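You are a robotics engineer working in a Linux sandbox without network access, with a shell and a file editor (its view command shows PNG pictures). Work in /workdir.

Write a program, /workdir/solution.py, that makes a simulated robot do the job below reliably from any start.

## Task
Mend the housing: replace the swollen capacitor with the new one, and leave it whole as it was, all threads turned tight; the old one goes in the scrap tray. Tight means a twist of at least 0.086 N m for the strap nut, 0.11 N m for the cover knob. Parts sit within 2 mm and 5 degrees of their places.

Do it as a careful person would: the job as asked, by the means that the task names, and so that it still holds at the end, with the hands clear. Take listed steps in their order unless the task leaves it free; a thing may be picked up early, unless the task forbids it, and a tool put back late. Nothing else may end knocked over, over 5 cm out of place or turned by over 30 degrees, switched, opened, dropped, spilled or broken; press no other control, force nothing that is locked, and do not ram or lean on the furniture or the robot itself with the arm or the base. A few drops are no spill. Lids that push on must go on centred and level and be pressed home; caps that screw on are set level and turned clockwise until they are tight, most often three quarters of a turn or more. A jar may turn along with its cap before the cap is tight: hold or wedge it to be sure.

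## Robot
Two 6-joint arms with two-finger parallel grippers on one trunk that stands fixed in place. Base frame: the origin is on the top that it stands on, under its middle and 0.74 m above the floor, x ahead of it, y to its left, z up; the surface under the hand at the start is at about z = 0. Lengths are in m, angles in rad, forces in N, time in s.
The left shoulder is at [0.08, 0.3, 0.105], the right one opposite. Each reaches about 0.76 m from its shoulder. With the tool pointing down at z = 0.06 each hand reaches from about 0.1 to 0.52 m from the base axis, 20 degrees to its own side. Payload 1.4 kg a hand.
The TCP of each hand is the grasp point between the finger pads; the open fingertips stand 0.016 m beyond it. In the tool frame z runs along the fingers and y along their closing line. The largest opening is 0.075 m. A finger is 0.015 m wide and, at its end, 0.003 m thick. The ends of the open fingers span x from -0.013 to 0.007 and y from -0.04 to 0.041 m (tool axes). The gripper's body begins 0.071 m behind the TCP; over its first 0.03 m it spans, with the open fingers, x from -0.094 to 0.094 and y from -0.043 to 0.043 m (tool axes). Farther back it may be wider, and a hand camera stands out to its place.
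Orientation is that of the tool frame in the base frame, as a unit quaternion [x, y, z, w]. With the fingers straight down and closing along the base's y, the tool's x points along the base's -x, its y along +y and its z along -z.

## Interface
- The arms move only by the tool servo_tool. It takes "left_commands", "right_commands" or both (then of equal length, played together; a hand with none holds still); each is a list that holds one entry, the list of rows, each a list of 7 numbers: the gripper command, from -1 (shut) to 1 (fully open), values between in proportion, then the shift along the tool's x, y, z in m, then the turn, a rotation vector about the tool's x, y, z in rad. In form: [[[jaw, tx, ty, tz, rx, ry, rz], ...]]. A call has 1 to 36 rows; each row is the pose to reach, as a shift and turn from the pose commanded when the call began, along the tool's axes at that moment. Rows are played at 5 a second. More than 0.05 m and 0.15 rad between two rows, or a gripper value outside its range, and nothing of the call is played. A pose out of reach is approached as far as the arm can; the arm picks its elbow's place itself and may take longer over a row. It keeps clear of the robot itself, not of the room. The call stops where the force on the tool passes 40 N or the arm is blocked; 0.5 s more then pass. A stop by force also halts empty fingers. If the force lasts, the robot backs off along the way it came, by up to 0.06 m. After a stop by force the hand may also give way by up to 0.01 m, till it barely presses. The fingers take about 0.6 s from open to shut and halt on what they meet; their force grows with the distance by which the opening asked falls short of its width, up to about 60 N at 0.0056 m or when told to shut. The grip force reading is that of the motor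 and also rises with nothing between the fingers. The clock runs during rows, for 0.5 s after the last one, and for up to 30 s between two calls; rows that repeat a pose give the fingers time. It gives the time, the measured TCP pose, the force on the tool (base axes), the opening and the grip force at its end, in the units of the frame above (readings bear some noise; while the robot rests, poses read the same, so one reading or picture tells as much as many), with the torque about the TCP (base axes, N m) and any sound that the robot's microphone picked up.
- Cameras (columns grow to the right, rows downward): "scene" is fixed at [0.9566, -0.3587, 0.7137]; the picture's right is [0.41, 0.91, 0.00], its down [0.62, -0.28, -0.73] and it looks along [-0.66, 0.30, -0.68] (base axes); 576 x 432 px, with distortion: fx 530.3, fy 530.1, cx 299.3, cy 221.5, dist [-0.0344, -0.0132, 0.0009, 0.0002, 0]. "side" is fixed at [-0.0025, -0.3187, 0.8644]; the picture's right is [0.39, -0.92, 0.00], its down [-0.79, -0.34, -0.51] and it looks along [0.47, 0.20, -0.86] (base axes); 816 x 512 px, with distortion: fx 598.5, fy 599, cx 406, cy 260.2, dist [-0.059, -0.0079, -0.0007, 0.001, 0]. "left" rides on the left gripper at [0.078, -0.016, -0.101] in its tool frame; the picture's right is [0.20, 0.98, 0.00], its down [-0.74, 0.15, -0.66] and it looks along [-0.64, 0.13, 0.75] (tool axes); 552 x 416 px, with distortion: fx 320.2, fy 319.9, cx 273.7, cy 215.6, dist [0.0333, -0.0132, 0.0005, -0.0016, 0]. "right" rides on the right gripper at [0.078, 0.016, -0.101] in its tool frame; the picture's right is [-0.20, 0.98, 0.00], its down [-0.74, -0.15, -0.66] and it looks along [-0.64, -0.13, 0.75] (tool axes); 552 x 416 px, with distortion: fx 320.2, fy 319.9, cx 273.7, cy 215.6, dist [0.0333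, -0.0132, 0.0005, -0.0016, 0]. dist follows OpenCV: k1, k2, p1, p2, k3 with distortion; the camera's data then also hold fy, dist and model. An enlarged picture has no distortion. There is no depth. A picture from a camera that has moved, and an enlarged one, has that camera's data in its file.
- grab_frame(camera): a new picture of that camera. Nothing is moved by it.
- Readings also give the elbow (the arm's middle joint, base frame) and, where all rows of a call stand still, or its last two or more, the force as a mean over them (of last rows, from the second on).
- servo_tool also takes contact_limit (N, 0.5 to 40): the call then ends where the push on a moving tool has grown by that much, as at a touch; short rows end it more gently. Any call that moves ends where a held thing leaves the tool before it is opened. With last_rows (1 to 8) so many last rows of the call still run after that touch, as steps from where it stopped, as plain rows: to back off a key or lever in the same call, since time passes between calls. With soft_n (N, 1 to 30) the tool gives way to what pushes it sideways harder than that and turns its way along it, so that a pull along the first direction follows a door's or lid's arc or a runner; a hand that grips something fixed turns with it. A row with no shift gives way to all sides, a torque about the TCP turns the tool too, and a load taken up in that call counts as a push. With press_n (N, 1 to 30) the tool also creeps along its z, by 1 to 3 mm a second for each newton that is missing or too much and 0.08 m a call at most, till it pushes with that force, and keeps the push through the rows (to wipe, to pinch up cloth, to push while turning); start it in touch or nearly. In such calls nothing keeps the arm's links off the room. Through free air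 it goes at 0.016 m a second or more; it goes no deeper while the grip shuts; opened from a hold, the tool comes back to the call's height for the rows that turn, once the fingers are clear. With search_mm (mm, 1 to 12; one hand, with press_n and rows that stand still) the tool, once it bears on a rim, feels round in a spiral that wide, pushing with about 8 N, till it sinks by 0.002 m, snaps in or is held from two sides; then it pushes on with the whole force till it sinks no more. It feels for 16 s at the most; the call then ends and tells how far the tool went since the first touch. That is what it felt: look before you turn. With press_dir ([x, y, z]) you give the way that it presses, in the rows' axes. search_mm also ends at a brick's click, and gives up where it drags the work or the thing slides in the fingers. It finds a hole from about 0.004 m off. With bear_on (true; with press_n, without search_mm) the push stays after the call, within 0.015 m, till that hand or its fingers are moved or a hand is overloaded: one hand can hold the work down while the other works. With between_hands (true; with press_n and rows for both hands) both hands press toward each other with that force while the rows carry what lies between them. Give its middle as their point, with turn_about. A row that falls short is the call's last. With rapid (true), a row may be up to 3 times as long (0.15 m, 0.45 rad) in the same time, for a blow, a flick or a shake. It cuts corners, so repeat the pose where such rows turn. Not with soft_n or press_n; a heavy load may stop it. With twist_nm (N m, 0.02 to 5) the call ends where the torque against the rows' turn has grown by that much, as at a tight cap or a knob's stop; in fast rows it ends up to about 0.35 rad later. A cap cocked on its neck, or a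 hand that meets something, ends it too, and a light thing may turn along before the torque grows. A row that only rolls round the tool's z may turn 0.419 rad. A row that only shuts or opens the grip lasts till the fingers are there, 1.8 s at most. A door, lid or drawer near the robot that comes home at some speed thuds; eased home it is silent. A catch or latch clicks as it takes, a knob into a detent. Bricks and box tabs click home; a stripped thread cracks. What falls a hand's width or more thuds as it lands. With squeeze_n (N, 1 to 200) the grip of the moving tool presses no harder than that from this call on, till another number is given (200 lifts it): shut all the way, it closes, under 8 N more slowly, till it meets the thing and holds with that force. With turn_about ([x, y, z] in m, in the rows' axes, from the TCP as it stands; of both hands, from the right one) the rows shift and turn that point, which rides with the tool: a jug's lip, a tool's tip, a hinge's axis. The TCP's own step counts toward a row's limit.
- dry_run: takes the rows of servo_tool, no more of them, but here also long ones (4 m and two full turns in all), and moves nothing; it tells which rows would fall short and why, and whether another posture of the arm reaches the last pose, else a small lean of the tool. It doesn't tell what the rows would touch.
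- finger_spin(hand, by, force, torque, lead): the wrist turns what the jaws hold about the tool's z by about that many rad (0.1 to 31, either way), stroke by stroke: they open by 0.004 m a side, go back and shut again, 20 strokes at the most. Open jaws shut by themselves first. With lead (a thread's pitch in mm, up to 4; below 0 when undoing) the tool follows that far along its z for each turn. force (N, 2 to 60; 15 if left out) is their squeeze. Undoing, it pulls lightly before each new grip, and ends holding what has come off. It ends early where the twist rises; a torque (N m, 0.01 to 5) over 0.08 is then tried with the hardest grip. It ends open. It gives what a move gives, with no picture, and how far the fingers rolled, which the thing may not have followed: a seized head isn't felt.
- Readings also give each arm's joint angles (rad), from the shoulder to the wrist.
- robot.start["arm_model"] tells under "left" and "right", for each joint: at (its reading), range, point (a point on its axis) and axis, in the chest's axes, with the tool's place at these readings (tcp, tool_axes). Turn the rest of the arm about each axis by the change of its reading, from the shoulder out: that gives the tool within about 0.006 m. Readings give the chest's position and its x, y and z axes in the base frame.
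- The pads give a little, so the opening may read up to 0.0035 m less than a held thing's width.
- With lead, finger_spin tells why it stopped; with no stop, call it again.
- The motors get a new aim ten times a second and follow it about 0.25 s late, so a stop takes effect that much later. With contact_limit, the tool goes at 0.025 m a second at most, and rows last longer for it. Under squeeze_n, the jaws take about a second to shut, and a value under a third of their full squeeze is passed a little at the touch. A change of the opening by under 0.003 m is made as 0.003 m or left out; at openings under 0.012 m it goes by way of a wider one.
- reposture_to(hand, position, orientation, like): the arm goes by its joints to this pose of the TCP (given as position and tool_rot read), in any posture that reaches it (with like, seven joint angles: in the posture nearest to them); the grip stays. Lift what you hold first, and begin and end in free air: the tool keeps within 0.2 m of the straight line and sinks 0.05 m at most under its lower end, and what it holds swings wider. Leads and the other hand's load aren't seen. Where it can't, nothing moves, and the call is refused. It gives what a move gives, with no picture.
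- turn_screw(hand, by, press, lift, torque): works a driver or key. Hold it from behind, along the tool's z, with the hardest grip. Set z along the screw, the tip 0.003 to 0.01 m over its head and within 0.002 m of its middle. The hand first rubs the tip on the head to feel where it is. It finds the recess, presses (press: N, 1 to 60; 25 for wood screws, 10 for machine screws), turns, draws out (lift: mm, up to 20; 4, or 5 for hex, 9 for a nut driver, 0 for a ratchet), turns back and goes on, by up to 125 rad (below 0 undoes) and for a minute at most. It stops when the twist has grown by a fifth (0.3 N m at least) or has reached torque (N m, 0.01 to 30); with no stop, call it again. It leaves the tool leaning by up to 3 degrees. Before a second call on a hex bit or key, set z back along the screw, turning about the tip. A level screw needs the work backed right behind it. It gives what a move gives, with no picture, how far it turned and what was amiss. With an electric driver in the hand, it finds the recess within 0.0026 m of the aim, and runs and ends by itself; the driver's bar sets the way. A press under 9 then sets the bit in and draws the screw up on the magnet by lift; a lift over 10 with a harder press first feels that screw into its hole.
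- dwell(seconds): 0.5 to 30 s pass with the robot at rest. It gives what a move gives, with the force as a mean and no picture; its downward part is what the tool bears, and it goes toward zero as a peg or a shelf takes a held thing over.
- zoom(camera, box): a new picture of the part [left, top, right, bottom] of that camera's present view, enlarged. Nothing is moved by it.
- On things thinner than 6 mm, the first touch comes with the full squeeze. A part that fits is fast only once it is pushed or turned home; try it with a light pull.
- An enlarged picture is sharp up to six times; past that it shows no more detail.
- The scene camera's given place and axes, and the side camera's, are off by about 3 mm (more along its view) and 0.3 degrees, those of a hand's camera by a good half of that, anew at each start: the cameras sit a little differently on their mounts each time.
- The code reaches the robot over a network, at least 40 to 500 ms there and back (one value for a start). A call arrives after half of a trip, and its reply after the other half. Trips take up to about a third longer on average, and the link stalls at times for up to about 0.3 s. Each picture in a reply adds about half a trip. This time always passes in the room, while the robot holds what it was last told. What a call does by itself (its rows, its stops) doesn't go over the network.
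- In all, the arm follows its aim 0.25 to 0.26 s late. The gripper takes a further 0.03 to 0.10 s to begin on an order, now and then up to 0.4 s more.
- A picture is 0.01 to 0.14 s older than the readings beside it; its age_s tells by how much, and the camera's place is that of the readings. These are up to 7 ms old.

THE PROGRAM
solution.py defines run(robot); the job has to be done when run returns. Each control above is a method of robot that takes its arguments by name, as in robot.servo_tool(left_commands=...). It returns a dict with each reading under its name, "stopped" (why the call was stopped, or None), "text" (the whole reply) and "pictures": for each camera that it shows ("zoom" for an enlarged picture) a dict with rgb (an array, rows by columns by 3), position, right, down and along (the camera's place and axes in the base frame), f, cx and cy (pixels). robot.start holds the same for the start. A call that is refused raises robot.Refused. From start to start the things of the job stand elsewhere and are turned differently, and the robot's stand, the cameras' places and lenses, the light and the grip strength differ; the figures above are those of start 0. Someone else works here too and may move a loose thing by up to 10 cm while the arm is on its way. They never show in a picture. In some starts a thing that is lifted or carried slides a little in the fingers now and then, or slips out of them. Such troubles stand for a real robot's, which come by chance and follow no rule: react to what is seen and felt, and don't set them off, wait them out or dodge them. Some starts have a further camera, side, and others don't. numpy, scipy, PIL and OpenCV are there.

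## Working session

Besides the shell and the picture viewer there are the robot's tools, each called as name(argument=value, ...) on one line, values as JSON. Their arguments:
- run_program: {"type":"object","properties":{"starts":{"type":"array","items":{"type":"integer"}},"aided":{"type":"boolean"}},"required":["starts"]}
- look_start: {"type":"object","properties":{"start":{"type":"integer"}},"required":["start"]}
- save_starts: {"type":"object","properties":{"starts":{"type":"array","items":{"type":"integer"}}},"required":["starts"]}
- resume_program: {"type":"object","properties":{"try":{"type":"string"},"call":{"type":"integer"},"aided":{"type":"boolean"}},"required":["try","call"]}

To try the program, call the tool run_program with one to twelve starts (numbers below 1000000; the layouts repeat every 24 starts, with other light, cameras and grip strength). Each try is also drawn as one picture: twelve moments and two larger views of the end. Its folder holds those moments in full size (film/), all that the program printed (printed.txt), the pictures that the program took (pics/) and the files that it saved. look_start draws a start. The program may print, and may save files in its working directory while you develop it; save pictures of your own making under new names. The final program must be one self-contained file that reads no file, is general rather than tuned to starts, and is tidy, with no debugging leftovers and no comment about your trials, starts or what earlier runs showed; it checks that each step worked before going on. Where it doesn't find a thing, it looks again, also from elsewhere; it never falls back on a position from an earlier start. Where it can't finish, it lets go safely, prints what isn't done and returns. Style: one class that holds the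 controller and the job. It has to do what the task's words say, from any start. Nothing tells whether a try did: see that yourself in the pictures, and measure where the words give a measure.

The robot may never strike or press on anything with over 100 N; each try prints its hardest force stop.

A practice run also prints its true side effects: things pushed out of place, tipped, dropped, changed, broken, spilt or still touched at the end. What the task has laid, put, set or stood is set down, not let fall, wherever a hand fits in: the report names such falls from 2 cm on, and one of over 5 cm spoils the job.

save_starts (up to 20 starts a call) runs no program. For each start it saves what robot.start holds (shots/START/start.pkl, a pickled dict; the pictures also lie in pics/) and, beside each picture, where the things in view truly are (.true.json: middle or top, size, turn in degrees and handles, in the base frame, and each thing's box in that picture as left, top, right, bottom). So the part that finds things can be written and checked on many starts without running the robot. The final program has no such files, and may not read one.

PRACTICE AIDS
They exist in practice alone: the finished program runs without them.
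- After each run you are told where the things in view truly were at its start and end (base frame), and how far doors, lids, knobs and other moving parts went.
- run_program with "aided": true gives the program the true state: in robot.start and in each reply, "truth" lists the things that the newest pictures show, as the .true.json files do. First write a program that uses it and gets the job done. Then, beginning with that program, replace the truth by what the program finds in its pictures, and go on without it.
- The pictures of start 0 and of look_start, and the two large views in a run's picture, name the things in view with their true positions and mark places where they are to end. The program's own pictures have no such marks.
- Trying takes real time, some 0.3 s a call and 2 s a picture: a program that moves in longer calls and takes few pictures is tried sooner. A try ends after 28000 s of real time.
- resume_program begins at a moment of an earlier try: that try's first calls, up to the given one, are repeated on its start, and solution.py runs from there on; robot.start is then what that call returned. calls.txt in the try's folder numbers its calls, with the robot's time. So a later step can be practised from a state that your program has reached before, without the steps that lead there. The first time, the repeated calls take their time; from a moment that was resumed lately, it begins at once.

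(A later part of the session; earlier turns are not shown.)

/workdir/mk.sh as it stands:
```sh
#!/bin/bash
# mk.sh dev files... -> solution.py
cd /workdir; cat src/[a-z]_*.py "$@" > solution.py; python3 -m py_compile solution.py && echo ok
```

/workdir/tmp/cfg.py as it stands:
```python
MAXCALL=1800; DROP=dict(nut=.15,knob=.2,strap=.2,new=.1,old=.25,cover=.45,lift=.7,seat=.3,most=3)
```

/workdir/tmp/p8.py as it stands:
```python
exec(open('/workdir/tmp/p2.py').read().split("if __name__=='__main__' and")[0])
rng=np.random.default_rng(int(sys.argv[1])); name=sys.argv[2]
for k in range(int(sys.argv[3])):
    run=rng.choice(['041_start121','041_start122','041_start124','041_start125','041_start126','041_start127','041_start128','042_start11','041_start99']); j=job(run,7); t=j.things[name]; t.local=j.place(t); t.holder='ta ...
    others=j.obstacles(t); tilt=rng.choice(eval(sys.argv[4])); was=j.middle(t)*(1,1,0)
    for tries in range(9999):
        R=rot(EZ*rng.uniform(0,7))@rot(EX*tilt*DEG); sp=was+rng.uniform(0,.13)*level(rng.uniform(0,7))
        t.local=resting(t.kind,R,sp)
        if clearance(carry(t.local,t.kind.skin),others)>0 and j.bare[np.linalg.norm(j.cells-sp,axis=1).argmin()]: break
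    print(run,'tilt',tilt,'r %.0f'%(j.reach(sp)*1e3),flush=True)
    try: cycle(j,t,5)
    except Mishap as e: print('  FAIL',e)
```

```bash
cd /workdir; sed -i 's/try: cycle(j,t,5)/try: cycle(j,t,5,handy=(lambda t:True) if "capacitor" in name else None)/' tmp/p8.py; timeout 500 python3 tmp/p8.py 1 "new capacitor" 6 "[90]" 2>&1 | cut -c1-160; echo "MAXCALL=1800; SEED=5; DROP=dict(nut=.15,knob=.2,strap=.2,new=.1,old=.25,cover=.45,lift=.7,seat=.3,most=3)" > tmp/cfg.py; ./mk.sh dev/mix.py tmp/cfg.py; cat dev/mix.py | head -120
```

```text
041_start126 tilt 90 r 371
  lean 0 slant 90 -> tilt 90 land lean 0 [ 445. -295.   10.] turn 0.96 2s
  lean -51 slant 39 -> tilt 0 land lean 39 [ 415.  -305.    18.5] turn -0.80 0s
  done after 2
041_start126 tilt 90 r 403
  lean 0 slant 90 -> tilt 90 land lean 0 [ 520. -255.   10.] turn 0.46 8s
  lean -51 slant 39 -> tilt 0 land lean 39 [ 415.  -305.    18.5] turn 2.74 0s
  done after 2
041_start124 tilt 90 r 242
  lean -51 slant 39 -> tilt 0 land lean 39 [300.  275.   18.5] turn -1.87 0s
  done after 1
041_start125 tilt 90 r 278
  lean -51 slant 39 -> tilt 0 land lean 39 [275.  190.   18.5] turn -1.56 0s
  done after 1
041_start122 tilt 90 r 341
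  lean 0 slant 90 -> tilt 90 land lean 0 [ 420. -320.   10.] turn 0.96 0s
  lean -51 slant 39 -> tilt 0 land lean 39 [ 420.  -320.    18.5] turn -2.23 0s
  done after 2
041_start124 tilt 90 r 183
  lean 0 slant 90 -> tilt 90 land lean -0 [470. 160.  10.] turn 1.03 21s
  lean -51 slant 39 -> tilt 0 land lean 39 [300.  275.   18.5] turn 2.49 0s
  done after 2
ok


# ---- development only
import pickle, time, traceback, glob, io, os, gzip
np.set_printoptions(precision=1, suppress=True, linewidth=170)
KINDS={k:globals()[k] for k in 'HOUSING TRAY BOARD LEAFLET COVER KNOB NUT STRAP CAPACITOR SWOLLEN'.split()}
class Pk(pickle.Pickler):
    def persistent_id(s,o): return next((k for k,v in KINDS.items() if v is o),None)
class Un(pickle.Unpickler):
    def persistent_load(s,k): return KINDS[k]
class Cut(Exception): pass
class Proxy:
    def __init__(s,robot): s.r=robot; s.start=robot.start; s.Refused=robot.Refused; s.n=0; s.truth={}
    def __getattr__(s,k):
        f=getattr(s.r,k)
        def g(**a):
            if s.n>MAXCALL: raise Cut()
            r=f(**a); s.n+=1
            for k,t in enumerate(r.get('truth') or []): s.truth[t['name']+(str(k%2) if 'nut' in t['name'] else '')]=t
            return r
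        return g
FITS=[]; _fit=fit_shape
def fit_shape(views,shape,*a,**k):
    f=_fit(views,shape,*a,**k); f.view=views[0]; f.shape=shape; FITS.append(f); del FITS[:-200]; return f
TRACE=open('trace.txt','w'); LOG=open('log.pkl','wb'); LASTV=[None]
def record(*x): Pk(LOG).dump(x); LOG.flush()
class Dev(Job):
    def __init__(s,robot,resume=None):
        robot=Proxy(robot); s.first=0; s.nv=0; s.t0=time.time()
        if resume:
            d=Un(gzip.open('/workdir/runs/%s/%d.ck'%resume,'rb')).load(); robot.start=dict(robot.start,**d.pop('start')); robot.n=d.pop('n'); vars(s).update(dict(barred=[],sounds=''),**d); [(vars(t).setdefault('misses',0),vars(t).setdefault('doubts',0),vars(t).setdefault('fallen',True if t.holder=='table' and t.local is not None and (t.local[2,2]<.7 or not t.sure) else False)) for t in s.things.values()]; s.robot=robot; s.first=resume[1]+(resume[0]<'039' and resume[1]>2)
            for a in s.arms.values(): a.skin=hand_skin(a.mount)
            s.cells=lattice((0.15, 0), 0.7, 0.005); vars(s).setdefault('beyond',s.bare&False)
        else: super().__init__(robot)
    def log(s,*a): print('%d %.0f'%(s.robot.n,s.reading['t']),*a,file=TRACE,flush=True)
    def checkpoint(s,name):
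        d={k:v for k,v in vars(s).items() if k not in('robot','t0','cells')}; d['reading']={k:v for k,v in s.reading.items() if k!='pictures'}
        for a in s.arms.values(): a.lens.rgb=a.lens.image=a.lens.blind=None
        with gzip.open('%s.ck'%name,'wb',1) as f: Pk(f).dump(dict(d,start=dict(s.robot.start,pictures=dict.fromkeys(s.robot.start['pictures'])),n=s.robot.n))
    def steps(s):
        def wrap_(k,words,step):
            def f(*a):
                if s.first<=k:
                    s.first=k+1; s.checkpoint(k); s.log('== STEP',k,words,'real %.0f'%(time.time()-s.t0))
                try: return step(*a)
                except (Mishap,Unfinished) as e:
                    s.log('!!',type(e).__name__,str(e)[:90],'@','>'.join(x.name for x in traceback.extract_tb(e.__traceback__)[1:] if x.name not in('g','f'))); s.checkpoint(100+s.robot.n); raise
            return f
        return [(w,wrap_(k,w,st),*n) for k,(w,st,*n) in enumerate(super().steps())][s.first:LAST]
    def look(s,*a,**k):
        v=super().look(*a,**k); v.n=s.nv=s.nv+1; v.call=s.robot.n; LASTV[0]=v
        d={k:x for k,x in vars(v).items() if k not in('image','rgb','blind')}
        record('view',dict(d,rgb=cv2.imencode('.png',v.rgb)[1],blind=cv2.imencode('.png',v.blind)[1],mount=s.camera_mount(),truth=s.robot.truth)); return v
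    def command(s,rows,bound=False,**o):
        try: return super().command(rows,bound,**o)
        finally:
            r=s.reading; h=s.arm.side; extra=[l for l in r['text'].split('\n') if 'heard' in l or 'short' in l]
            record('call',dict(n=s.robot.n,side=h,rows=rows,o=o,tool=s.tool(),lead=s.arm.lead,housing=s.housing(),rd={k:v for k,v in r.items() if k not in('pictures','truth')}))
            if extra or r['stopped'] and 'torque grew' not in r['stopped']: s.log('   call',str(r['stopped'])[:70],*[x[-90:] for x in extra],'F',np.array(r[h+'_wrist_force']))
    def play(s,path,jaw=None,**o):
        who=sys._getframe(1).f_code.co_name; who='lift' if who=='draw_back' and sys._getframe(3).f_code.co_name=='draw_out' else 'seat' if who=='slide' and sys._getframe(2).f_code.co_name=='seat' else who
        if DROP and s.held and len(path)>1+(who=='approach') and who in('approach','lift','seat'):
            if not hasattr(s,'rng'): s.rng=np.random.default_rng(int(s.robot.start['pictures']['scene']['rgb'].sum())+SEED if s.robot.start['pictures']['scene'] else SEED); s.drops=0
            if s.drops<DROP['most'] and s.rng.random()<DROP.get(s.held.name.split()[0],0)*DROP.get(who,1):
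                s.drops+=1; k=s.rng.integers(1,len(path)); super().play(path[:k]); s.log(' DROP',who,s.held.name,s.middle(s.held)*1e3)
                s.robot.servo_tool(**{s.arm.side+'_commands':[[[jaw_for(s.gap()+.008),0,0,0,0,0,0]]]}); s.set_jaw(); s.set_jaw(); path=path[k:]
        return super().play(path,jaw,**o)
    def press(s,goal,depth,*a,**k):
        h=super().press(goal,depth,*a,**k); s.log('  press %.0f -> %.1f'%(depth*1e3,h*1e3),'off',difference(s.tool(),goal)[:2]*1e3,'F',s.value('wrist_force'),sys._getframe(1).f_code.co_name); return h
    def follow(s,poses,**o):
        r=super().follow(poses,**o)
        if sys._getframe(1).f_code.co_name=='close': s.log('  rock h %.1f'%((s.tool()[2,3]-poses[-1][2,3])*1e3+1),'F',s.value('wrist_force'))
        return r
    def grasp(s,t,w):
        s.log(' grasp',t.name,'lean %.0f r %.0f'%(np.arccos(-s.tool()[2,2])/DEG,s.reach(s.tool()[:3,3])*1e3))
        super().grasp(t,w); s.log('   gap %.1f/%.1f'%(s.gap()*1e3,w*1e3))
    def missed(s,t,w): s.log('   MISS gap %.1f/%.1f'%(s.gap()*1e3,w*1e3)); super().missed(t,w)
    def reach_into(s,t,aim): s.log('  reach_into'); super().reach_into(t,aim)
    def turning_range(s,t):
        r=super().turning_range(t); s.log('  range lean %.2f span %.2f'%(r[0],r[2]-r[1])); return r
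    def release(s,holder,place,o):
        s.log(' release',s.held.name,holder,place[:3,3]*1e3,'tilt %.0f'%(np.arccos(min(1,place[2,2]))/DEG)); super().release(holder,place,o)
    def stroke(s,t,grip,a,b,rise,pull=0.0,*x,**k):
        r=super().stroke(t,grip,a,b,rise,pull,*x,**k); d=carry(s.tool(),TIP)-s.place_on_thread(t)-t.kind.hold*EZ
        s.log('  %s %.2f pull %.0f raised %.1f d%s gap %.1f Tz %.2f'%('stroke' if k.get('bound') else 'back',s.hand_yaw()-a,pull*1e3,t.raised*1e3,d*1e3,s.gap()*1e3,s.value('wrist_torque')[2]),'STOP' if r else '')
        return r
import sys
def traced(name,what):
    def g(s,*a,**k):
        t=s.things['housing'] if what=='housing' else s.held if what=='held' else a[0] if what=='arg' else None
        if t and t.local is None: t=None; what_=None
        else: what_=what
        FITS.clear(); P=(t.local if what=='held' else s.place(t)) if t else None; r='raised'
        try: r=getattr(Job,name)(s,*a,**k); return r
        finally:
            out=''; v=LASTV[0]
            if t: Q=t.local if what=='held' else s.place(t); d=difference(Q,P); out='%s d%s r%s'%(t.name,d[:3]*1e3,d[3:]/DEG)
            F=[f for f in FITS if f.view.rgb is v.rgb]
            if F:
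                f=next((f for f in F if t and np.allclose(f.place[:3,3],t.local[:3,3])),None) or max(F[-(3 if name=='sight_seated' else 12):],key=lambda f:f.support)
                im=v.rgb.copy(); im[v.blind>0]=(im[v.blind>0]*.7+[40,0,40]).astype(np.uint8)
                for u in trace(f.view,f.shape,f.place)[1]: cv2.circle(im,tuple(np.round(u*16).astype(int)),16,(0,255,0),-1,cv2.LINE_AA,4)
                cv2.imwrite('v%03d.jpg'%v.n,im[...,::-1]); out+=' sup %.2f n%d v%d'%(f.support,f.count,v.n)
            if t: record('sight',dict(fn=name,name=t.name,kind=t.kind,prior=P,after=Q,v=v.n,square=getattr(t,'square',None)))
            if what_ in('arg','housing'):
                m=s.middle(t); c=[x for n,x in s.robot.truth.items() if 'centre' in x and {'old':'swollen','housing':'brown'}.get(t.name.split()[0],t.name.split()[0]) in n and not(t.name=='cover' and 'knob' in n)]
                if c:
                    x=min(c,key=lambda x:np.linalg.norm(m-x['centre'])); out+=' err%s'%((m-x['centre'])*1e3).round()
                    if x['tilt'] or Q[2,2]<.99: out+=' tilt %.0f/%.0f'%(np.arccos(min(1,Q[2,2]))/DEG,x['tilt'])
            if what=='housing' and s.sightings: out+=' mis %.0f'%s.sightings[-1].misfit
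            s.log('  '+name,'' if r is True or r is np.True_ or r is None else 'h %.1f tilt %.1f'%(r[0]*1e3,r[1]/DEG) if isinstance(r,tuple) else str(r),out); FITS.clear()
    setattr(Dev,name,g)
for n,w in(('sight_housing','housing'),('scan_housing','housing'),('sight_held','held'),('sight','arg'),('make_out','arg'),('spot','arg'),('sight_flat','arg'),('find_camera',None),('check_face','arg'),('check_seat','arg'),('sight_seated','arg')):
    if hasattr(Job,n): traced(n,w)
RESUME=None; LAST=None; DROP=None; SEED=1; MAXCALL=1e9
def run(robot):
    j=Dev(robot,RESUME)
    try: j.mend()
    except Cut: pass
    finally: j.log('== END')
```

```bash
cd /workdir; echo "MAXCALL=1800; DROP=dict(nut=.15,knob=.2,strap=.2,new=.1,old=.25,cover=.45,lift=.7,seat=.3,most=3)" > tmp/cfg.py; ./mk.sh dev/mix.py tmp/cfg.py; cp -r src tmp/src_ctx12; df -h /workdir | tail -1; du -sh runs
```

```text
ok
/dev/vda        252G   11G   71G  13% /
8.2G	runs
```

run_program(starts=[0,2,3,6], aided=true)

```text
start 0: the program ran to its end; ended at 1521 s after 774 calls; force stops 0; side effects: none; picture: runs/048_start0/film.png
truly, at the start (base frame, m): brown switch housing middle [0.392, -0.092, 0.049], turned -34.0 degrees; housing cover middle [0.392, -0.092, 0.052], turned -34.0 degrees; new capacitor middle [0.641, -0.089, 0.021], turned -41.0 degrees; cover knob middle [0.392, -0.092, 0.097], turned -34.0 degrees; scrap top [0.198, -0.075, 0.004], turned 10.0 degrees; switch housing leaflet middle [0.487, 0.143, 0.133], turned -5.0 degrees; scrap tray middle [0.198, -0.075, 0.015], turned 10.0 degrees; spares board middle [0.686, -0.095, 0.01], turned 22.0 degrees
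truly, at the end (base frame, m): brown switch housing middle [0.391, -0.093, 0.049], turned -34.0 degrees; housing cover middle [0.391, -0.093, 0.052], turned -34.0 degrees; new capacitor middle [0.374, -0.119, 0.037], turned -34.0 degrees; cover knob middle [0.391, -0.093, 0.097], turned 167.0 degrees; swollen capacitor middle [0.195, -0.08, 0.023], turned -29.0 degrees; scrap top [0.198, -0.075, 0.004], turned 10.0 degrees; switch housing leaflet middle [0.487, 0.143, 0.133], turned -5.0 degrees; scrap tray middle [0.198, -0.075, 0.015], turned 10.0 degrees
Trying again: the knob slipped out of the fingers.
Trying again: the new capacitor is not where it was.
Trying again: the new capacitor slipped out of the fingers.
Trying again: the new capacitor slipped out of the fingers.
The capacitor is replaced and the housing is closed and tight.

start 2: the program ran to its end; ended at 1219 s after 707 calls; force stops 0; side effects: none; picture: runs/048_start2/film.png
truly, at the start (base frame, m): brown switch housing middle [0.352, -0.219, 0.049], turned 27.0 degrees; housing cover middle [0.352, -0.219, 0.052], turned 27.0 degrees; new capacitor middle [0.666, -0.16, 0.017], turned -8.0 degrees; cover knob middle [0.352, -0.219, 0.097], turned 27.0 degrees; scrap top [0.151, -0.096, 0.004], turned -16.0 degrees; switch housing leaflet middle [0.492, 0.151, 0.133], turned 2.0 degrees; scrap tray middle [0.151, -0.096, 0.015], turned -16.0 degrees; spares board middle [0.71, -0.092, 0.01], turned -7.0 degrees
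truly, at the end (base frame, m): brown switch housing middle [0.352, -0.219, 0.049], turned 27.0 degrees; housing cover middle [0.353, -0.218, 0.052], turned 28.0 degrees; new capacitor middle [0.366, -0.246, 0.037], turned 27.0 degrees; cover knob middle [0.352, -0.219, 0.097], turned 67.0 degrees; swollen capacitor middle [0.149, -0.1, 0.023], turned -20.0 degrees; scrap top [0.151, -0.096, 0.004], turned -16.0 degrees; switch housing leaflet middle [0.492, 0.151, 0.133], turned 2.0 degrees; scrap tray middle [0.151, -0.096, 0.015], turned -16.0 degrees
Trying again: the knob slipped out of the fingers.
Trying again: the knob slipped out of the fingers.
Trying again: the nut 1 slipped out of the fingers.
Trying again: the fingers do not get round the old capacitor.
The capacitor is replaced and the housing is closed and tight.

start 3: the program ran to its end; ended at 1416 s after 845 calls; force stops 0; side effects: none; picture: runs/048_start3/film.png
truly, at the start (base frame, m): brown switch housing middle [0.427, 0.221, 0.049], turned -173.0 degrees; housing cover middle [0.427, 0.221, 0.052], turned -173.0 degrees; new capacitor middle [0.121, 0.164, 0.016], turned -79.0 degrees; cover knob middle [0.427, 0.221, 0.097], turned -173.0 degrees; scrap top [0.644, 0.054, 0.004], turned 174.0 degrees; switch housing leaflet middle [0.412, -0.138, 0.133], turned 177.0 degrees; spares board middle [0.156, 0.074, 0.01], turned 170.0 degrees; scrap tray middle [0.644, 0.054, 0.015], turned 174.0 degrees
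truly, at the end (base frame, m): brown switch housing middle [0.427, 0.221, 0.049], turned -173.0 degrees; housing cover middle [0.426, 0.221, 0.052], turned -173.0 degrees; new capacitor middle [0.423, 0.252, 0.037], turned -173.0 degrees; cover knob middle [0.427, 0.221, 0.097], turned -93.0 degrees; swollen capacitor middle [0.663, 0.043, 0.014], turned -113.0 degrees; scrap top [0.644, 0.054, 0.004], turned 174.0 degrees; switch housing leaflet middle [0.412, -0.138, 0.133], turned 177.0 degrees; spares board middle [0.156, 0.074, 0.01], turned 170.0 degrees; scrap tray middle [0.644, 0.054, 0.015], turned 174.0 degrees
Trying again: the new capacitor is not where it was.
Trying again: the fingers missed the new capacitor.
Trying again: the knob slipped out of the fingers.
Trying again: the cover slipped out of the fingers.
Trying again: the strap slipped out of the fingers.
Trying again: the strap has dropped back onto its seat.
Trying again: the knob slipped out of the fingers.
The capacitor is replaced and the housing is closed and tight.

start 6: the program ran to its end; ended at 384 s after 124 calls; force stops 0; side effects: none; picture: runs/048_start6/film.png
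truly, at the start (base frame, m): brown switch housing middle [0.379, -0.174, 0.049], turned 37.0 degrees; housing cover middle [0.379, -0.174, 0.052], turned 37.0 degrees; new capacitor middle [0.732, -0.055, 0.023], turned 148.0 degrees; cover knob middle [0.379, -0.174, 0.097], turned 37.0 degrees; scrap top [0.143, -0.122, 0.004], turned -20.0 degrees; switch housing leaflet middle [0.373, 0.124, 0.133], turned 9.0 degrees; scrap tray middle [0.143, -0.122, 0.015], turned -20.0 degrees; spares board middle [0.706, -0.083, 0.01], turned 22.0 degrees
truly, at the end (base frame, m): brown switch housing middle [0.379, -0.174, 0.049], turned 37.0 degrees; housing cover middle [0.379, -0.174, 0.052], turned 37.0 degrees; new capacitor middle [0.732, -0.055, 0.023], turned 148.0 degrees; cover knob middle [0.379, -0.174, 0.097], turned 37.0 degrees; switch housing leaflet middle [0.373, 0.124, 0.133], turned 9.0 degrees; scrap tray middle [0.143, -0.122, 0.015], turned -20.0 degrees
Trying again: the new capacitor lies where the hand cannot take it.
Trying again: the new capacitor lies where the hand cannot take it.
Trying again: the new capacitor lies where the hand cannot take it.
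Trying again: the new capacitor lies where the hand cannot take it.
Trying again: the new capacitor lies where the hand cannot take it.
Trying again: the new capacitor lies where the hand cannot take it.
Trying again: the new capacitor lies where the hand cannot take it.
Trying again: the new capacitor lies where the hand cannot take it.
Trying again: the new capacitor lies where the hand cannot take it.
Trying again: the new capacitor lies where the hand cannot take it.
Trying again: the new capacitor lies where the hand cannot take it.
Trying again: the new capacitor lies where the hand cannot take it.
Stopped: the new capacitor lies where the hand cannot take it. Not done: stand the new capacitor ready; take the knob off; take the cover off; take the nut 1 off; take the nut 2 off; take the strap off; put the old capacitor in the tray; fit the new capacitor; fit the strap; fit the nut 2; fit the nut 1; fit the cover; fit the knob; clear the hands.
```

```bash
cd /workdir; cut -c1-170 runs/048_start6/trace.txt | head -60; ls runs | grep -E "start(6|30|54|78|102|126)$"; cat tmp/ck.py
```

```text
0 0 == STEP 0 find the things real 0
2 0 == STEP 1 choose an arm real 13
2 0 == STEP 2 measure the housing real 13
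5 9   find_camera   sup 1.00 n84 v1
6 9   sight_housing  housing d[-1.6  0.5  0. ] r[ 0.  0. -0.] sup 0.99 n136 v2 err[-4. -5. -1.] mis 0
8 12   sight_housing  housing d[-0.5  0.1  0. ] r[0.  0.  0.1] sup 0.97 n134 v3 err[-4. -5. -1.] mis 3
10 17   sight_housing  housing d[0.  0.2 0. ] r[0. 0. 0.] sup 0.96 n137 v4 err[-4. -4. -1.] mis 0
12 19   sight_housing  housing d[0.2 0.1 0. ] r[ 0.  0. -0.] sup 0.94 n126 v5 err[-4. -4. -1.] mis 1
12 19 == STEP 3 find the new capacitor real 22
16 26   sight_flat  board d[ -4.4 -14.3   0. ] r[  -0.    -0.  -178.6] sup 0.74 n263 v6 err[-3. -8.  0.]
17 26   make_out  new capacitor d[-19.  -22.9  21. ] r[-96.5  24.9 -24.7] sup 0.96 n116 v7 err[ 0. -9. -5.] tilt 99/97
17 26   spot  new capacitor d[-19.  -22.9  21. ] r[-96.5  24.9 -24.7] err[ 0. -9. -5.] tilt 99/97
17 26 == STEP 4 stand the new capacitor ready real 28
19 26 !! Mishap the new capacitor lies where the hand cannot take it @ prepare>stand_up>first_grip
25 56   check_seat  new capacitor d[0. 0. 0.] r[0. 0. 0.] err[ 0. -9. -5.] tilt 99/97
27 57   sight_flat  board d[-0.1 -0.4  0. ] r[0.  0.  0.5] sup 0.78 n266 v8 err[-3. -8.  0.]
28 57   make_out  new capacitor d[0.  0.2 0.6] r[-0.9 -0.4  0.3] sup 0.96 n116 v9 err[-0. -9. -4.] tilt 99/97
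28 57   spot  new capacitor d[0.  0.2 0.6] r[-0.9 -0.4  0.3] err[-0. -9. -4.] tilt 99/97
28 57 !! Mishap the new capacitor lies where the hand cannot take it @ prepare>stand_up>first_grip
34 86   check_seat  new capacitor d[0. 0. 0.] r[0. 0. 0.] err[-0. -9. -4.] tilt 99/97
36 87   sight_flat  board d[0.4 1.6 0. ] r[0.  0.  0.4] sup 0.79 n265 v10 err[-2. -7.  0.]
37 87   make_out  new capacitor d[-0.4  1.6 -0.2] r[-0.2 -0.2  0.3] sup 0.97 n116 v11 err[-1. -7. -5.] tilt 99/97
37 87   spot  new capacitor d[-0.4  1.6 -0.2] r[-0.2 -0.2  0.3] err[-1. -7. -5.] tilt 99/97
37 87 !! Mishap the new capacitor lies where the hand cannot take it @ prepare>stand_up>first_grip
43 116   check_seat  new capacitor d[0. 0. 0.] r[0. 0. 0.] err[-1. -7. -5.] tilt 99/97
45 117   sight_flat  board d[0.4 0.3 0. ] r[0.  0.  0.1] sup 0.78 n265 v12 err[-2. -7.  0.]
46 117   make_out  new capacitor d[ 0.4  0.4 -0.4] r[0.1 0.1 0.2] sup 0.98 n116 v13 err[-0. -6. -5.] tilt 99/97
46 117   spot  new capacitor d[ 0.4  0.4 -0.4] r[0.1 0.1 0.2] err[-0. -6. -5.] tilt 99/97
46 117 !! Mishap the new capacitor lies where the hand cannot take it @ prepare>stand_up>first_grip
52 144   check_seat  new capacitor d[0. 0. 0.] r[0. 0. 0.] err[-0. -6. -5.] tilt 99/97
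54 146   sight_flat  board d[ 1.4 -2.6  0. ] r[  0.    0.  179.9] sup 0.78 n269 v14 err[-0. -9.  0.]
55 146   make_out  new capacitor d[ 0.6 -1.4 -0.1] r[0. 0. 0.] sup 0.95 n116 v15 err[ 0. -8. -5.] tilt 99/97
55 146   spot  new capacitor d[ 0.6 -1.4 -0.1] r[0. 0. 0.] err[ 0. -8. -5.] tilt 99/97
55 146 !! Mishap the new capacitor lies where the hand cannot take it @ prepare>stand_up>first_grip
61 176   check_seat  new capacitor d[0. 0. 0.] r[0. 0. 0.] err[ 0. -8. -5.] tilt 99/97
63 177   sight_flat  board d[-0.7  0.2  0. ] r[0. 0. 0.] sup 0.74 n270 v16 err[-1. -9.  0.]
64 177   make_out  new capacitor d[ 0.3 -1.1  0. ] r[-0.  -0.3 -0. ] sup 0.94 n115 v17 err[ 1. -9. -5.] tilt 99/97
64 177   spot  new capacitor d[ 0.3 -1.1  0. ] r[-0.  -0.3 -0. ] err[ 1. -9. -5.] tilt 99/97
64 177 !! Mishap the new capacitor lies where the hand cannot take it @ prepare>stand_up>first_grip
70 207   check_seat  new capacitor d[0. 0. 0.] r[0. 0. 0.] err[ 1. -9. -5.] tilt 99/97
72 208   sight_flat  board d[-0.1  1.6  0. ] r[  -0.    -0.  -179.8] sup 0.78 n265 v18 err[-1. -7.  0.]
73 208   make_out  new capacitor d[-0.4  1.7 -0.4] r[-0.3  0.1  0.1] sup 0.96 n116 v19 err[ 0. -7. -6.] tilt 99/97
73 208   spot  new capacitor d[-0.4  1.7 -0.4] r[-0.3  0.1  0.1] err[ 0. -7. -6.] tilt 99/97
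73 208 !! Mishap the new capacitor lies where the hand cannot take it @ prepare>stand_up>first_grip
79 237   check_seat  new capacitor d[0. 0. 0.] r[0. 0. 0.] err[ 0. -7. -6.] tilt 99/97
81 238   sight_flat  board d[-0.2  0.4  0. ] r[  -0.    -0.  -179.9] sup 0.75 n264 v20 err[-2. -7.  0.]
82 238   make_out  new capacitor d[-0.3  0.5  0.1] r[ 0.1 -0.1  0.1] sup 0.97 n116 v21 err[-0. -7. -5.] tilt 99/97
82 238   spot  new capacitor d[-0.3  0.5  0.1] r[ 0.1 -0.1  0.1] err[-0. -7. -5.] tilt 99/97
82 238 !! Mishap the new capacitor lies where the hand cannot take it @ prepare>stand_up>first_grip
88 264   check_seat  new capacitor d[0. 0. 0.] r[0. 0. 0.] err[-0. -7. -5.] tilt 99/97
90 265   sight_flat  board d[ 0.3 -0.3  0. ] r[  -0.   -0. -180.] sup 0.76 n267 v22 err[-1. -7.  0.]
91 265   make_out  new capacitor d[ 0.5 -0.4  0.2] r[ 0.2 -0.   0.1] sup 0.97 n116 v23 err[ 0. -7. -5.] tilt 99/97
91 265   spot  new capacitor d[ 0.5 -0.4  0.2] r[ 0.2 -0.   0.1] err[ 0. -7. -5.] tilt 99/97
91 265 !! Mishap the new capacitor lies where the hand cannot take it @ prepare>stand_up>first_grip
98 294   check_seat  new capacitor d[0. 0. 0.] r[0. 0. 0.] err[ 0. -7. -5.] tilt 99/97
100 295   sight_flat  board d[ 0.6 -1.2  0. ] r[  0.    0.  179.9] sup 0.77 n270 v24 err[-1. -9.  0.]
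101 295   make_out  new capacitor d[ 0.6 -1.1  0.1] r[ 0.   0.1 -0. ] sup 0.92 n115 v25 err[ 1. -8. -5.] tilt 99/97
101 295   spot  new capacitor d[ 0.6 -1.1  0.1] r[ 0.   0.1 -0. ] err[ 1. -8. -5.] tilt 99/97
101 295 !! Mishap the new capacitor lies where the hand cannot take it @ prepare>stand_up>first_grip
107 322   check_seat  new capacitor d[0. 0. 0.] r[0. 0. 0.] err[ 1. -8. -5.] tilt 99/97
031_start6
032_start6
041_start126
042_start6
048_start6
exec(open('/workdir/dev/fake.py').read().split("if __name__")[0])
import gzip
def job(run,n):
    d=Un(gzip.open(f'/workdir/runs/{run}/{n}.ck','rb')).load(); j=Job.__new__(Job); d.pop('start'); vars(j).update(dict(barred=[],sounds=''),**d)
    [vars(t).setdefault('fallen',False) for t in j.things.values()]
    for a in j.arms.values(): a.skin=hand_skin(a.mount)
    j.cells=lattice((0.15, 0), 0.7, 0.005); vars(j).setdefault('beyond',j.bare&False); return j
```

```bash
cd /workdir; cat src/g_find.py
```

```text
    # -------------------------------------------------------------- looking

    def look(self, point=None, radius=None):
        """A view from the hand, enlarged to this radius round a point if one is given, with the fingers masked."""
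        side, lens = self.arm.side, self.arm.lens
        if point is None:
            picture = self.robot.grab_frame(camera=side)["pictures"][side]
        else:
            lens.pose = self.tool() @ self.camera_mount()
            half = max(radius * lens.focal[0] / np.linalg.norm(point - lens.pose[:3, 3]), lens.size[1] / 12)
            half = np.minimum(half * lens.size / lens.size[1], lens.size / 2)
            middle = np.clip(project(lens, point), half, lens.size - half)
            picture = self.robot.zoom(camera=side, box=[int(round(value)) for value in np.r_[middle - half, middle + half]])["pictures"]["zoom"]
        view = make_view(picture)
        view.q, view.sense, view.gap = self.joints(), self.arm.sense, self.gap()
        view.read = view.pose @ inverse(self.arm.mount)
        self.place_view(view)
        for solid in finger_solids(view.gap):
            paint(view, view.blind, carry(view.tool, solid), 0.011 * view.focal[0])
        return view

    def place_view(self, view):
        view.tool = self.true_pose(view.q, view.read, view.sense)
        view.pose = view.tool @ self.camera_mount()

    def room_views(self):
        """A new view from each fixed camera, with the robot and the leaflet masked."""
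        robot = MAST + [(place, 0.7 * size) for arm in self.arms.values() for place, size in self.links(arm)]
        cameras = [camera for camera in ("scene", "side") if camera in self.robot.start["pictures"]]
        return [masked(make_view(self.robot.grab_frame(camera=camera)["pictures"][camera]), robot) for camera in cameras]

    def without_decoys(self, view, thing):
        """The view with the leaflet and the other things of this one's colour masked."""
        others = [other for other in self.things.values() if other is not thing and other.sure and other.holder != "hand"
                  and other.kind.colour in (None, thing.kind.colour) and not (other.holder == "housing" and self.closed() and other.name != "knob")]
        return masked(view, [(place, size + 0.004) for other in others for place, size in self.solids(other)[:1 if other.kind is LEAFLET else None]])

    def closed(self):
        return "cover" not in self.things or self.things["cover"].holder == "housing"

    def find_camera(self):
        """Find from the outline of the open fingers where the camera sits on the hand."""
        view = self.look(self.tool()[:3, 3], 0.045)
        view.pose, view.blind = self.arm.mount, np.zeros_like(view.blind)
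        shape = finger_outline(view.gap)
        place, _ = slide_shape(view, shape, np.eye(4), 5 * MM)
        fit = fit_shape([view], shape, place, np.r_[[3 * MM] * 3, [1e-5] * 3], np.array([2, 1, 0.6, 0.5]) * MM, np.eye(4))
        if fit.support > 0.7:
            self.arm.lens_shift = -fit.place[:3, 3]
        return fit.support > 0.7

    def map_table(self, views):
        """Map the table's top: the convex outline, up to its edges, of the even wood that these views show joined to the things on it."""
        side = int(len(self.cells) ** 0.5)
        marks = np.array([self.middle(thing) * (1, 1, 0) for thing in self.things.values()] + [CENTRE])
        nearest = np.linalg.norm(self.cells[:, None] - marks, axis=2).min(1)
        top = self.bare | (nearest < 0.04)
        for view in views:
            grey = cv2.GaussianBlur(view.image.mean(-1), (0, 0), 1)
            even = np.hypot(*np.gradient(grey)) < 0.028
            wood = spot_values(view, cv2.medianBlur(tint(view, "wood"), 5) * even, self.cells, np.zeros((1, 2))) > 0.7
            wood = cv2.morphologyEx(wood.reshape(side, side).astype(np.uint8), cv2.MORPH_OPEN, np.ones((7, 7), np.uint8))
            regions = cv2.connectedComponents(wood, connectivity=4)[1].ravel()
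            top |= np.isin(regions, regions[(nearest < 0.1) & (regions > 0)])
        self.beyond |= ~within_edges(views, self.cells, marks)
        hull = cv2.convexHull(cv2.findNonZero((top & ~self.beyond).reshape(side, side).astype(np.uint8)))
        self.bare = cv2.fillConvexPoly(np.zeros((side, side), np.uint8), hull, 1).ravel() > 0

    def survey(self, views):
        """Look in these views for the things that have not been found yet; gives the names of those still missing."""
        things = self.things
        for name, kind in (("housing", HOUSING), ("leaflet", LEAFLET), ("tray", TRAY), ("new capacitor", CAPACITOR), ("board", BOARD)):
            if name in things:
                continue
            thing = new_thing(name, kind, sure=kind not in (CAPACITOR, BOARD))
            seen = [self.without_decoys(view, thing) for view in views]
            if kind is LEAFLET and "housing" in things:
                thing.local = find_leaflet(views, self.middle(things["housing"]))
            elif kind is CAPACITOR:
                thing.local = next((pose(point) for point, score in find_patches(seen, kind) if score > 0.4), None)
            elif kind is BOARD and "new capacitor" in things:
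                thing.local = find_flat(seen, kind, self.middle(things["new capacitor"]), 0.16)
            elif kind in (HOUSING, TRAY):
                thing.local = find_flat(seen, kind)
            if thing.local is not None:
                things[name] = thing
        return [name for name in ("housing", "leaflet", "tray", "new capacitor") if name not in things]

    def sight_housing(self, reach=4 * MM, view=None):
        """Look at the housing and correct the arm by it; tells whether it is within reach of where it should be."""
        place, closed = self.housing(), self.closed()
        view = view or self.look(place[:3, 3] + 0.045 * EZ, 0.08 + reach)
        view = masked(view, [(at, size + 0.002) for at, size in self.solids(self.held)] if self.held else [])
        shape = closed_outline if closed else open_outline([name for name, thing in self.things.items() if thing.holder == "housing"])
        spread, reaches = np.r_[[0.01] * 3, 0.04, 0.04, 0.1], np.array([4 if closed else 3, 2, 1, 0.8]) * MM
        fit = fit_shape([view], shape, slide_shape(view, shape, place, reach)[0], spread, reaches)
        if not closed and (not self.yaw_known or fit.support < 0.7 and reach > 0.02):
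            fit = recognise(view, shape, [place @ upright(CENTRE, yaw) for yaw in np.arange(0, 2 * np.pi, 5 * DEG)], reach, spread, reaches)
        if fit.support < (0.55 if closed else 0.7) or fit.count < 60:
            return False
        change = difference(fit.place, place)
        if not (closed or self.yaw_known):
            self.move_housing(upright(place[:3, 3], heading(fit.place[:3, 0])))
            cover = self.things["cover"]
            cover.seat = inverse(self.housing()) @ place @ cover.seat
            self.yaw_known = True
        elif len(self.sightings) > 4 and (np.linalg.norm(change[:2]) > 5 * MM or abs(change[5]) > 4 * DEG):
            self.move_housing(fit.place)
        self.note(view, fit.place, fit.information)
        return True

    def scan_housing(self, views):
        """Take the housing to stand where its rim shows best in these views."""
        place, shape = self.housing(), closed_outline if self.closed() else rim_outline
        fits = [scan(self.without_decoys(view, self.things["housing"]), shape, place, 0.12) for view in views]
        fit = max(fits, key=lambda entry: entry.support * (entry.count > 60))
        if fit.support > 0.6 and fit.count > 60:
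            self.move_housing(upright(fit.place[:3, 3], heading(place[:3, 0])))

    def check_housing(self):
        """Make sure of the housing's place, and find it again if it has been moved."""
        if self.sight_housing() or self.sight_housing(0.025):
            return
        housing = self.things["housing"]
        housing.sure = False
        raise Mishap("the housing is not where it was")

    def sight(self, thing, reach=0.012):
        """Look at a thing on the table and take up its place; tells whether it is still there, or hidden."""
        place, kind = self.place(thing), thing.kind
        view = self.look(self.middle(thing), kind.size.max() * 0.6 + 0.008 + reach / 2)
        rise = min(0.06 * kind.size.max(), 0.003)
        spread = np.r_[0.008, 0.008, rise, 1e-3, 1e-3, 0.1] if self.standing(thing) else np.r_[0.006, 0.006, 0.004, 0.04, 0.04, 0.06]
        fit = track(view, self.showing(thing), place, reach, spread)
        if fit.count <= 25:
            return True
        if fit.support < (0.7 if kind is COVER else 0.85):
            other = find_posture(view, kind, place)
            fit = other if other.support > fit.support + 0.1 and self.plausible(view, kind, other, 0.6) else fit
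        if not self.plausible(view, kind, fit):
            return False
        self.adopt(thing, fit.place)
        return True

    def adopt(self, thing, place):
        """Take it that a thing lies on the table as it was seen."""
        if thing.kind.pitch and thing.sure and place[:3, 2] @ thing.local[:3, 2] < -0.5:
            place = overturned(thing.kind, place)
        place = aligned(thing.kind, place, thing.local)
        thing.fallen |= place[2, 2] < 0.7
        thing.local = upright(place[:3, 3], heading(place[:3, 0])) if place[2, 2] > (0.997 if thing.kind is COVER else 0.985) else place

    def check_face(self, thing):
        """Look from above at a nut or the knob that has fallen, to see which way up it stands."""
        if self.look_down(thing, thing.local[:3, 3]) and self.sight(thing) and self.standing(thing):
            if shows_underside(self.look(self.middle(thing), thing.kind.size.max() + 0.003), thing.kind, thing.local):
                thing.local = overturned(thing.kind, thing.local)

    def check_seat(self, thing):
        """See whether a part that has slipped over its seat has dropped back onto it."""
        home, kind = self.home(thing), thing.kind
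        if np.linalg.norm((thing.local - home)[:2, 3]) < 0.01:
            thing.local = shifted(home, kind.rest * EZ)
            if self.look_down(thing, home[:3, 3]) and self.sight(thing) and self.standing(thing):
                if np.linalg.norm((thing.local - home)[:3, 3] * (1, 1, 0.3)) < 0.005:
                    thing.holder, thing.local, thing.raised, thing.sure = "housing", thing.seat, kind.rest, True
                    raise Mishap(f"the {thing.name} has dropped back onto its seat")

    def showing(self, thing):
        """The shape of a thing on the table, less what its neighbours hide."""
        middle, kind = self.middle(thing)[None], thing.kind
        near = [solid for solid in self.obstacles(thing) if kind.size.min() * 0.6 < distances(middle, solid)[0] < 0.1]
        return screened(kind.outline, self.place(thing), near)

    def plausible(self, view, kind, fit, share=0.0):
        """Whether a fit has enough edges, with this share of its outline in view, and the thing's colour within them."""
        place, size = kind.solids[0 if kind is COVER else -1]
        pixels = project(view, carry(fit.place, skin((place, 0.7 * size), size.max() / 4)))
        seen = in_sight(view, pixels)
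        whole = len(kind.outline(carry(inverse(fit.place), view.pose[:3, 3])))
        coloured = seen.any() and sample(tint(view, kind.colour), pixels[seen]).mean() > 0.15
        return fit.support > 0.65 and fit.count > share * whole and (coloured or kind is STRAP and fit.place[2, 2] < -0.9 and fit.support > 0.72)

    def sight_held(self):
        """See how the thing lies in the fingers, keeping to how it was taken unless another way fits far better; tells whether that is clear."""
        thing, kind = self.held, self.held.kind
        view = self.look(self.middle(thing), kind.size.max() * 0.6 + 0.012)
        view.pose, pads = self.camera_mount(), np.array([0, 0, 0.01])
        firm = np.r_[2 * MM, 0.6 * MM, MM, 0.002, 0.002 if kind is COVER else 0.03, 0.005]
        loose = np.r_[4 * MM, 1.5 * MM, 4 * MM, 0.08, 0.12, 0.08]
        fit = track(view, kind.outline, thing.local, 0.005, firm if thing.square else loose)
        best, square, least = fit.support, thing.square, 0.5 if kind is COVER else 0.6
        skews = [CENTRE] + [0.25 * sign * axis for axis in (EX, EZ) for sign in (1, -1)]
        for skew, turn in product(skews, (0, 0.15, -0.15, 0.35, -0.35, 0.6, -0.6)) if best < (least + 0.1 if square else 0.85) else ():
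            place = pose(pads, rot(EY * turn) @ rot(skew)) @ pose(-pads) @ thing.local
            start = slide_shape(view, kind.outline, place, 0.012)[0]
            other = fit_shape([view], kind.outline, start, loose, np.array([3, 2, 1, 0.6]) * MM, place)
            change = difference(other.place @ inverse(thing.local) @ pose(pads), pose(pads))
            merit = other.support - 0.1 * thing.square - 0.2 * np.linalg.norm(change[3:]) - 8 * np.linalg.norm(change[:3])
            if merit > best and other.count > 20:
                fit, best, square = other, merit, False
        if fit.support > least:
            thing.local = fit.place
            thing.square = square or np.linalg.norm(difference(squared(kind, fit.place), fit.place)[3:]) < 3 * DEG
        return fit.support > least

    def sight_seated(self, thing):
        """How a part lies over its seat: its height and its tilt. One that is not there is taken to have fallen."""
        self.check_housing()
        kind, place = thing.kind, shifted(self.home(thing), thing.raised * EZ)
        view = self.look(carry(place, kind.middle), kind.size.max() * 0.6 + 0.012)
        fit = track(view, self.showing(thing), place, 0.006, np.r_[0.3 * MM, 0.3 * MM, 4 * MM, 0.02, 0.02, 0.02])
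        if fit.count > 25 and not self.plausible(view, kind, fit):
            self.lose(thing)
            raise Mishap(f"the {thing.name} is not in its place")
        return fit.place[2, 3] - self.home(thing)[2, 3], np.arccos(min(fit.place[2, 2], 1))

    def sight_flat(self, thing, view, reach, point=None):
        """Take up the place of the tray or the board from a view of the hand, and correct the arm by it."""
        place, fits = self.place(thing) if point is None else upright(point), []
        for span in (reach, 0.014):
            turns = [place @ upright(CENTRE, yaw) for yaw in np.arange(0, np.pi, 9 * DEG)]
            fits.append(recognise(view, thing.kind.outline, turns, span, np.r_[0.01, 0.01, 0.005, 0.02, 0.02, 0.1], np.array([6, 4, 2, 1.5]) * MM))
            place = flattened(fits[-1].place)
        fit = max(fits, key=lambda entry: entry.support)
        if fit.support < 0.6 or fit.count < 60:
            return False
        thing.local, thing.sure = flattened(self.note(view, fit.place, fit.information, flat=True)), True
        return True

    def patches(self, thing, view, point, reach):
        """Places near a point at which the view shows the thing's colour."""
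        return [foot for foot, _ in find_patches([self.without_decoys(view, thing)], thing.kind, point, reach, self.obstacles(thing))]

    def spot(self, thing, point):
        """Look for a thing, lying in any way, round this point."""
        kind, wide, board = thing.kind, self.look(), self.things.get("board")
        if board and np.linalg.norm(self.middle(board) - point) < 0.13:
            self.sight_flat(board, wide, 0.025)
        feet = self.patches(thing, wide, point, 0.14)[:3]
        if kind is TRAY:
            return any(self.sight_flat(thing, wide, 0.04, foot) for foot in feet)
        if kind is COVER or kind is STRAP and thing.fallen:
            feet.append(point if kind is COVER else find_overturned(masked(wide, self.obstacles(thing)), kind, point))
        for foot in feet:
            if np.linalg.norm((foot - point)[:2]) > 0.035 and self.look_down(thing, foot):
                point = foot
                foot = next(iter(self.patches(thing, self.look(), foot, 0.025)), foot)
            if self.make_out(thing, pose(foot)):
                return True
        return False

    def make_out(self, thing, place):
        """Look closely at how a part lies about this place; tells whether it is there."""
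        kind, fits = thing.kind, []
        while len(fits) < 2 and not (fits and fits[0].support > 0.9):
            view = self.look(carry(place, kind.middle), kind.size.max() * 0.6 + 0.02)
            fit = find_posture(view, kind, place)
            if not self.plausible(view, kind, fit, 0.5 if kind is COVER else 0.6):
                break
            fits.append(fit)
            place = fit.place
        if fits:
            self.adopt(thing, max(fits, key=lambda entry: entry.support).place)
        return bool(fits)

    def look_down(self, thing, point):
        """Bring the hand's camera over a point of the table, high enough for this thing; tells whether the arm got there."""
        distance = 0.19 if thing.kind is COVER else 0.13 if thing.kind is TRAY else 0.1
        return self.approach(self.vantages(point + 0.01 * EZ, distance)) is not None

    def clues(self, thing):
        """Places at which to look for a thing, the likeliest first."""
        last = self.middle(thing) * (1, 1, 0)
        yield grounded(last[None], self.obstacles(thing))[0]
        for region in ((last, 0.2), ((0.15, 0), 0.7)):
            views = [self.without_decoys(view, thing) for view in self.room_views()]
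            yield from (point for point, _ in find_patches(views, thing.kind, *region, self.obstacles(thing))[:2])
        yield from (last + 0.1 * level(turn) for turn in np.arange(6) * np.pi / 3)

    def locate(self, thing):
        """Find a thing on the table with the hand's camera, wherever it has got to."""
        if not self.held:
            self.set_jaw(WIDE)
        if thing.fallen:
            self.check_seat(thing)
        for point in self.clues(thing):
            if self.look_down(thing, point) and self.spot(thing, point):
                thing.sure = True
                return
        raise Unfinished(f"the {thing.name} cannot be found")
```

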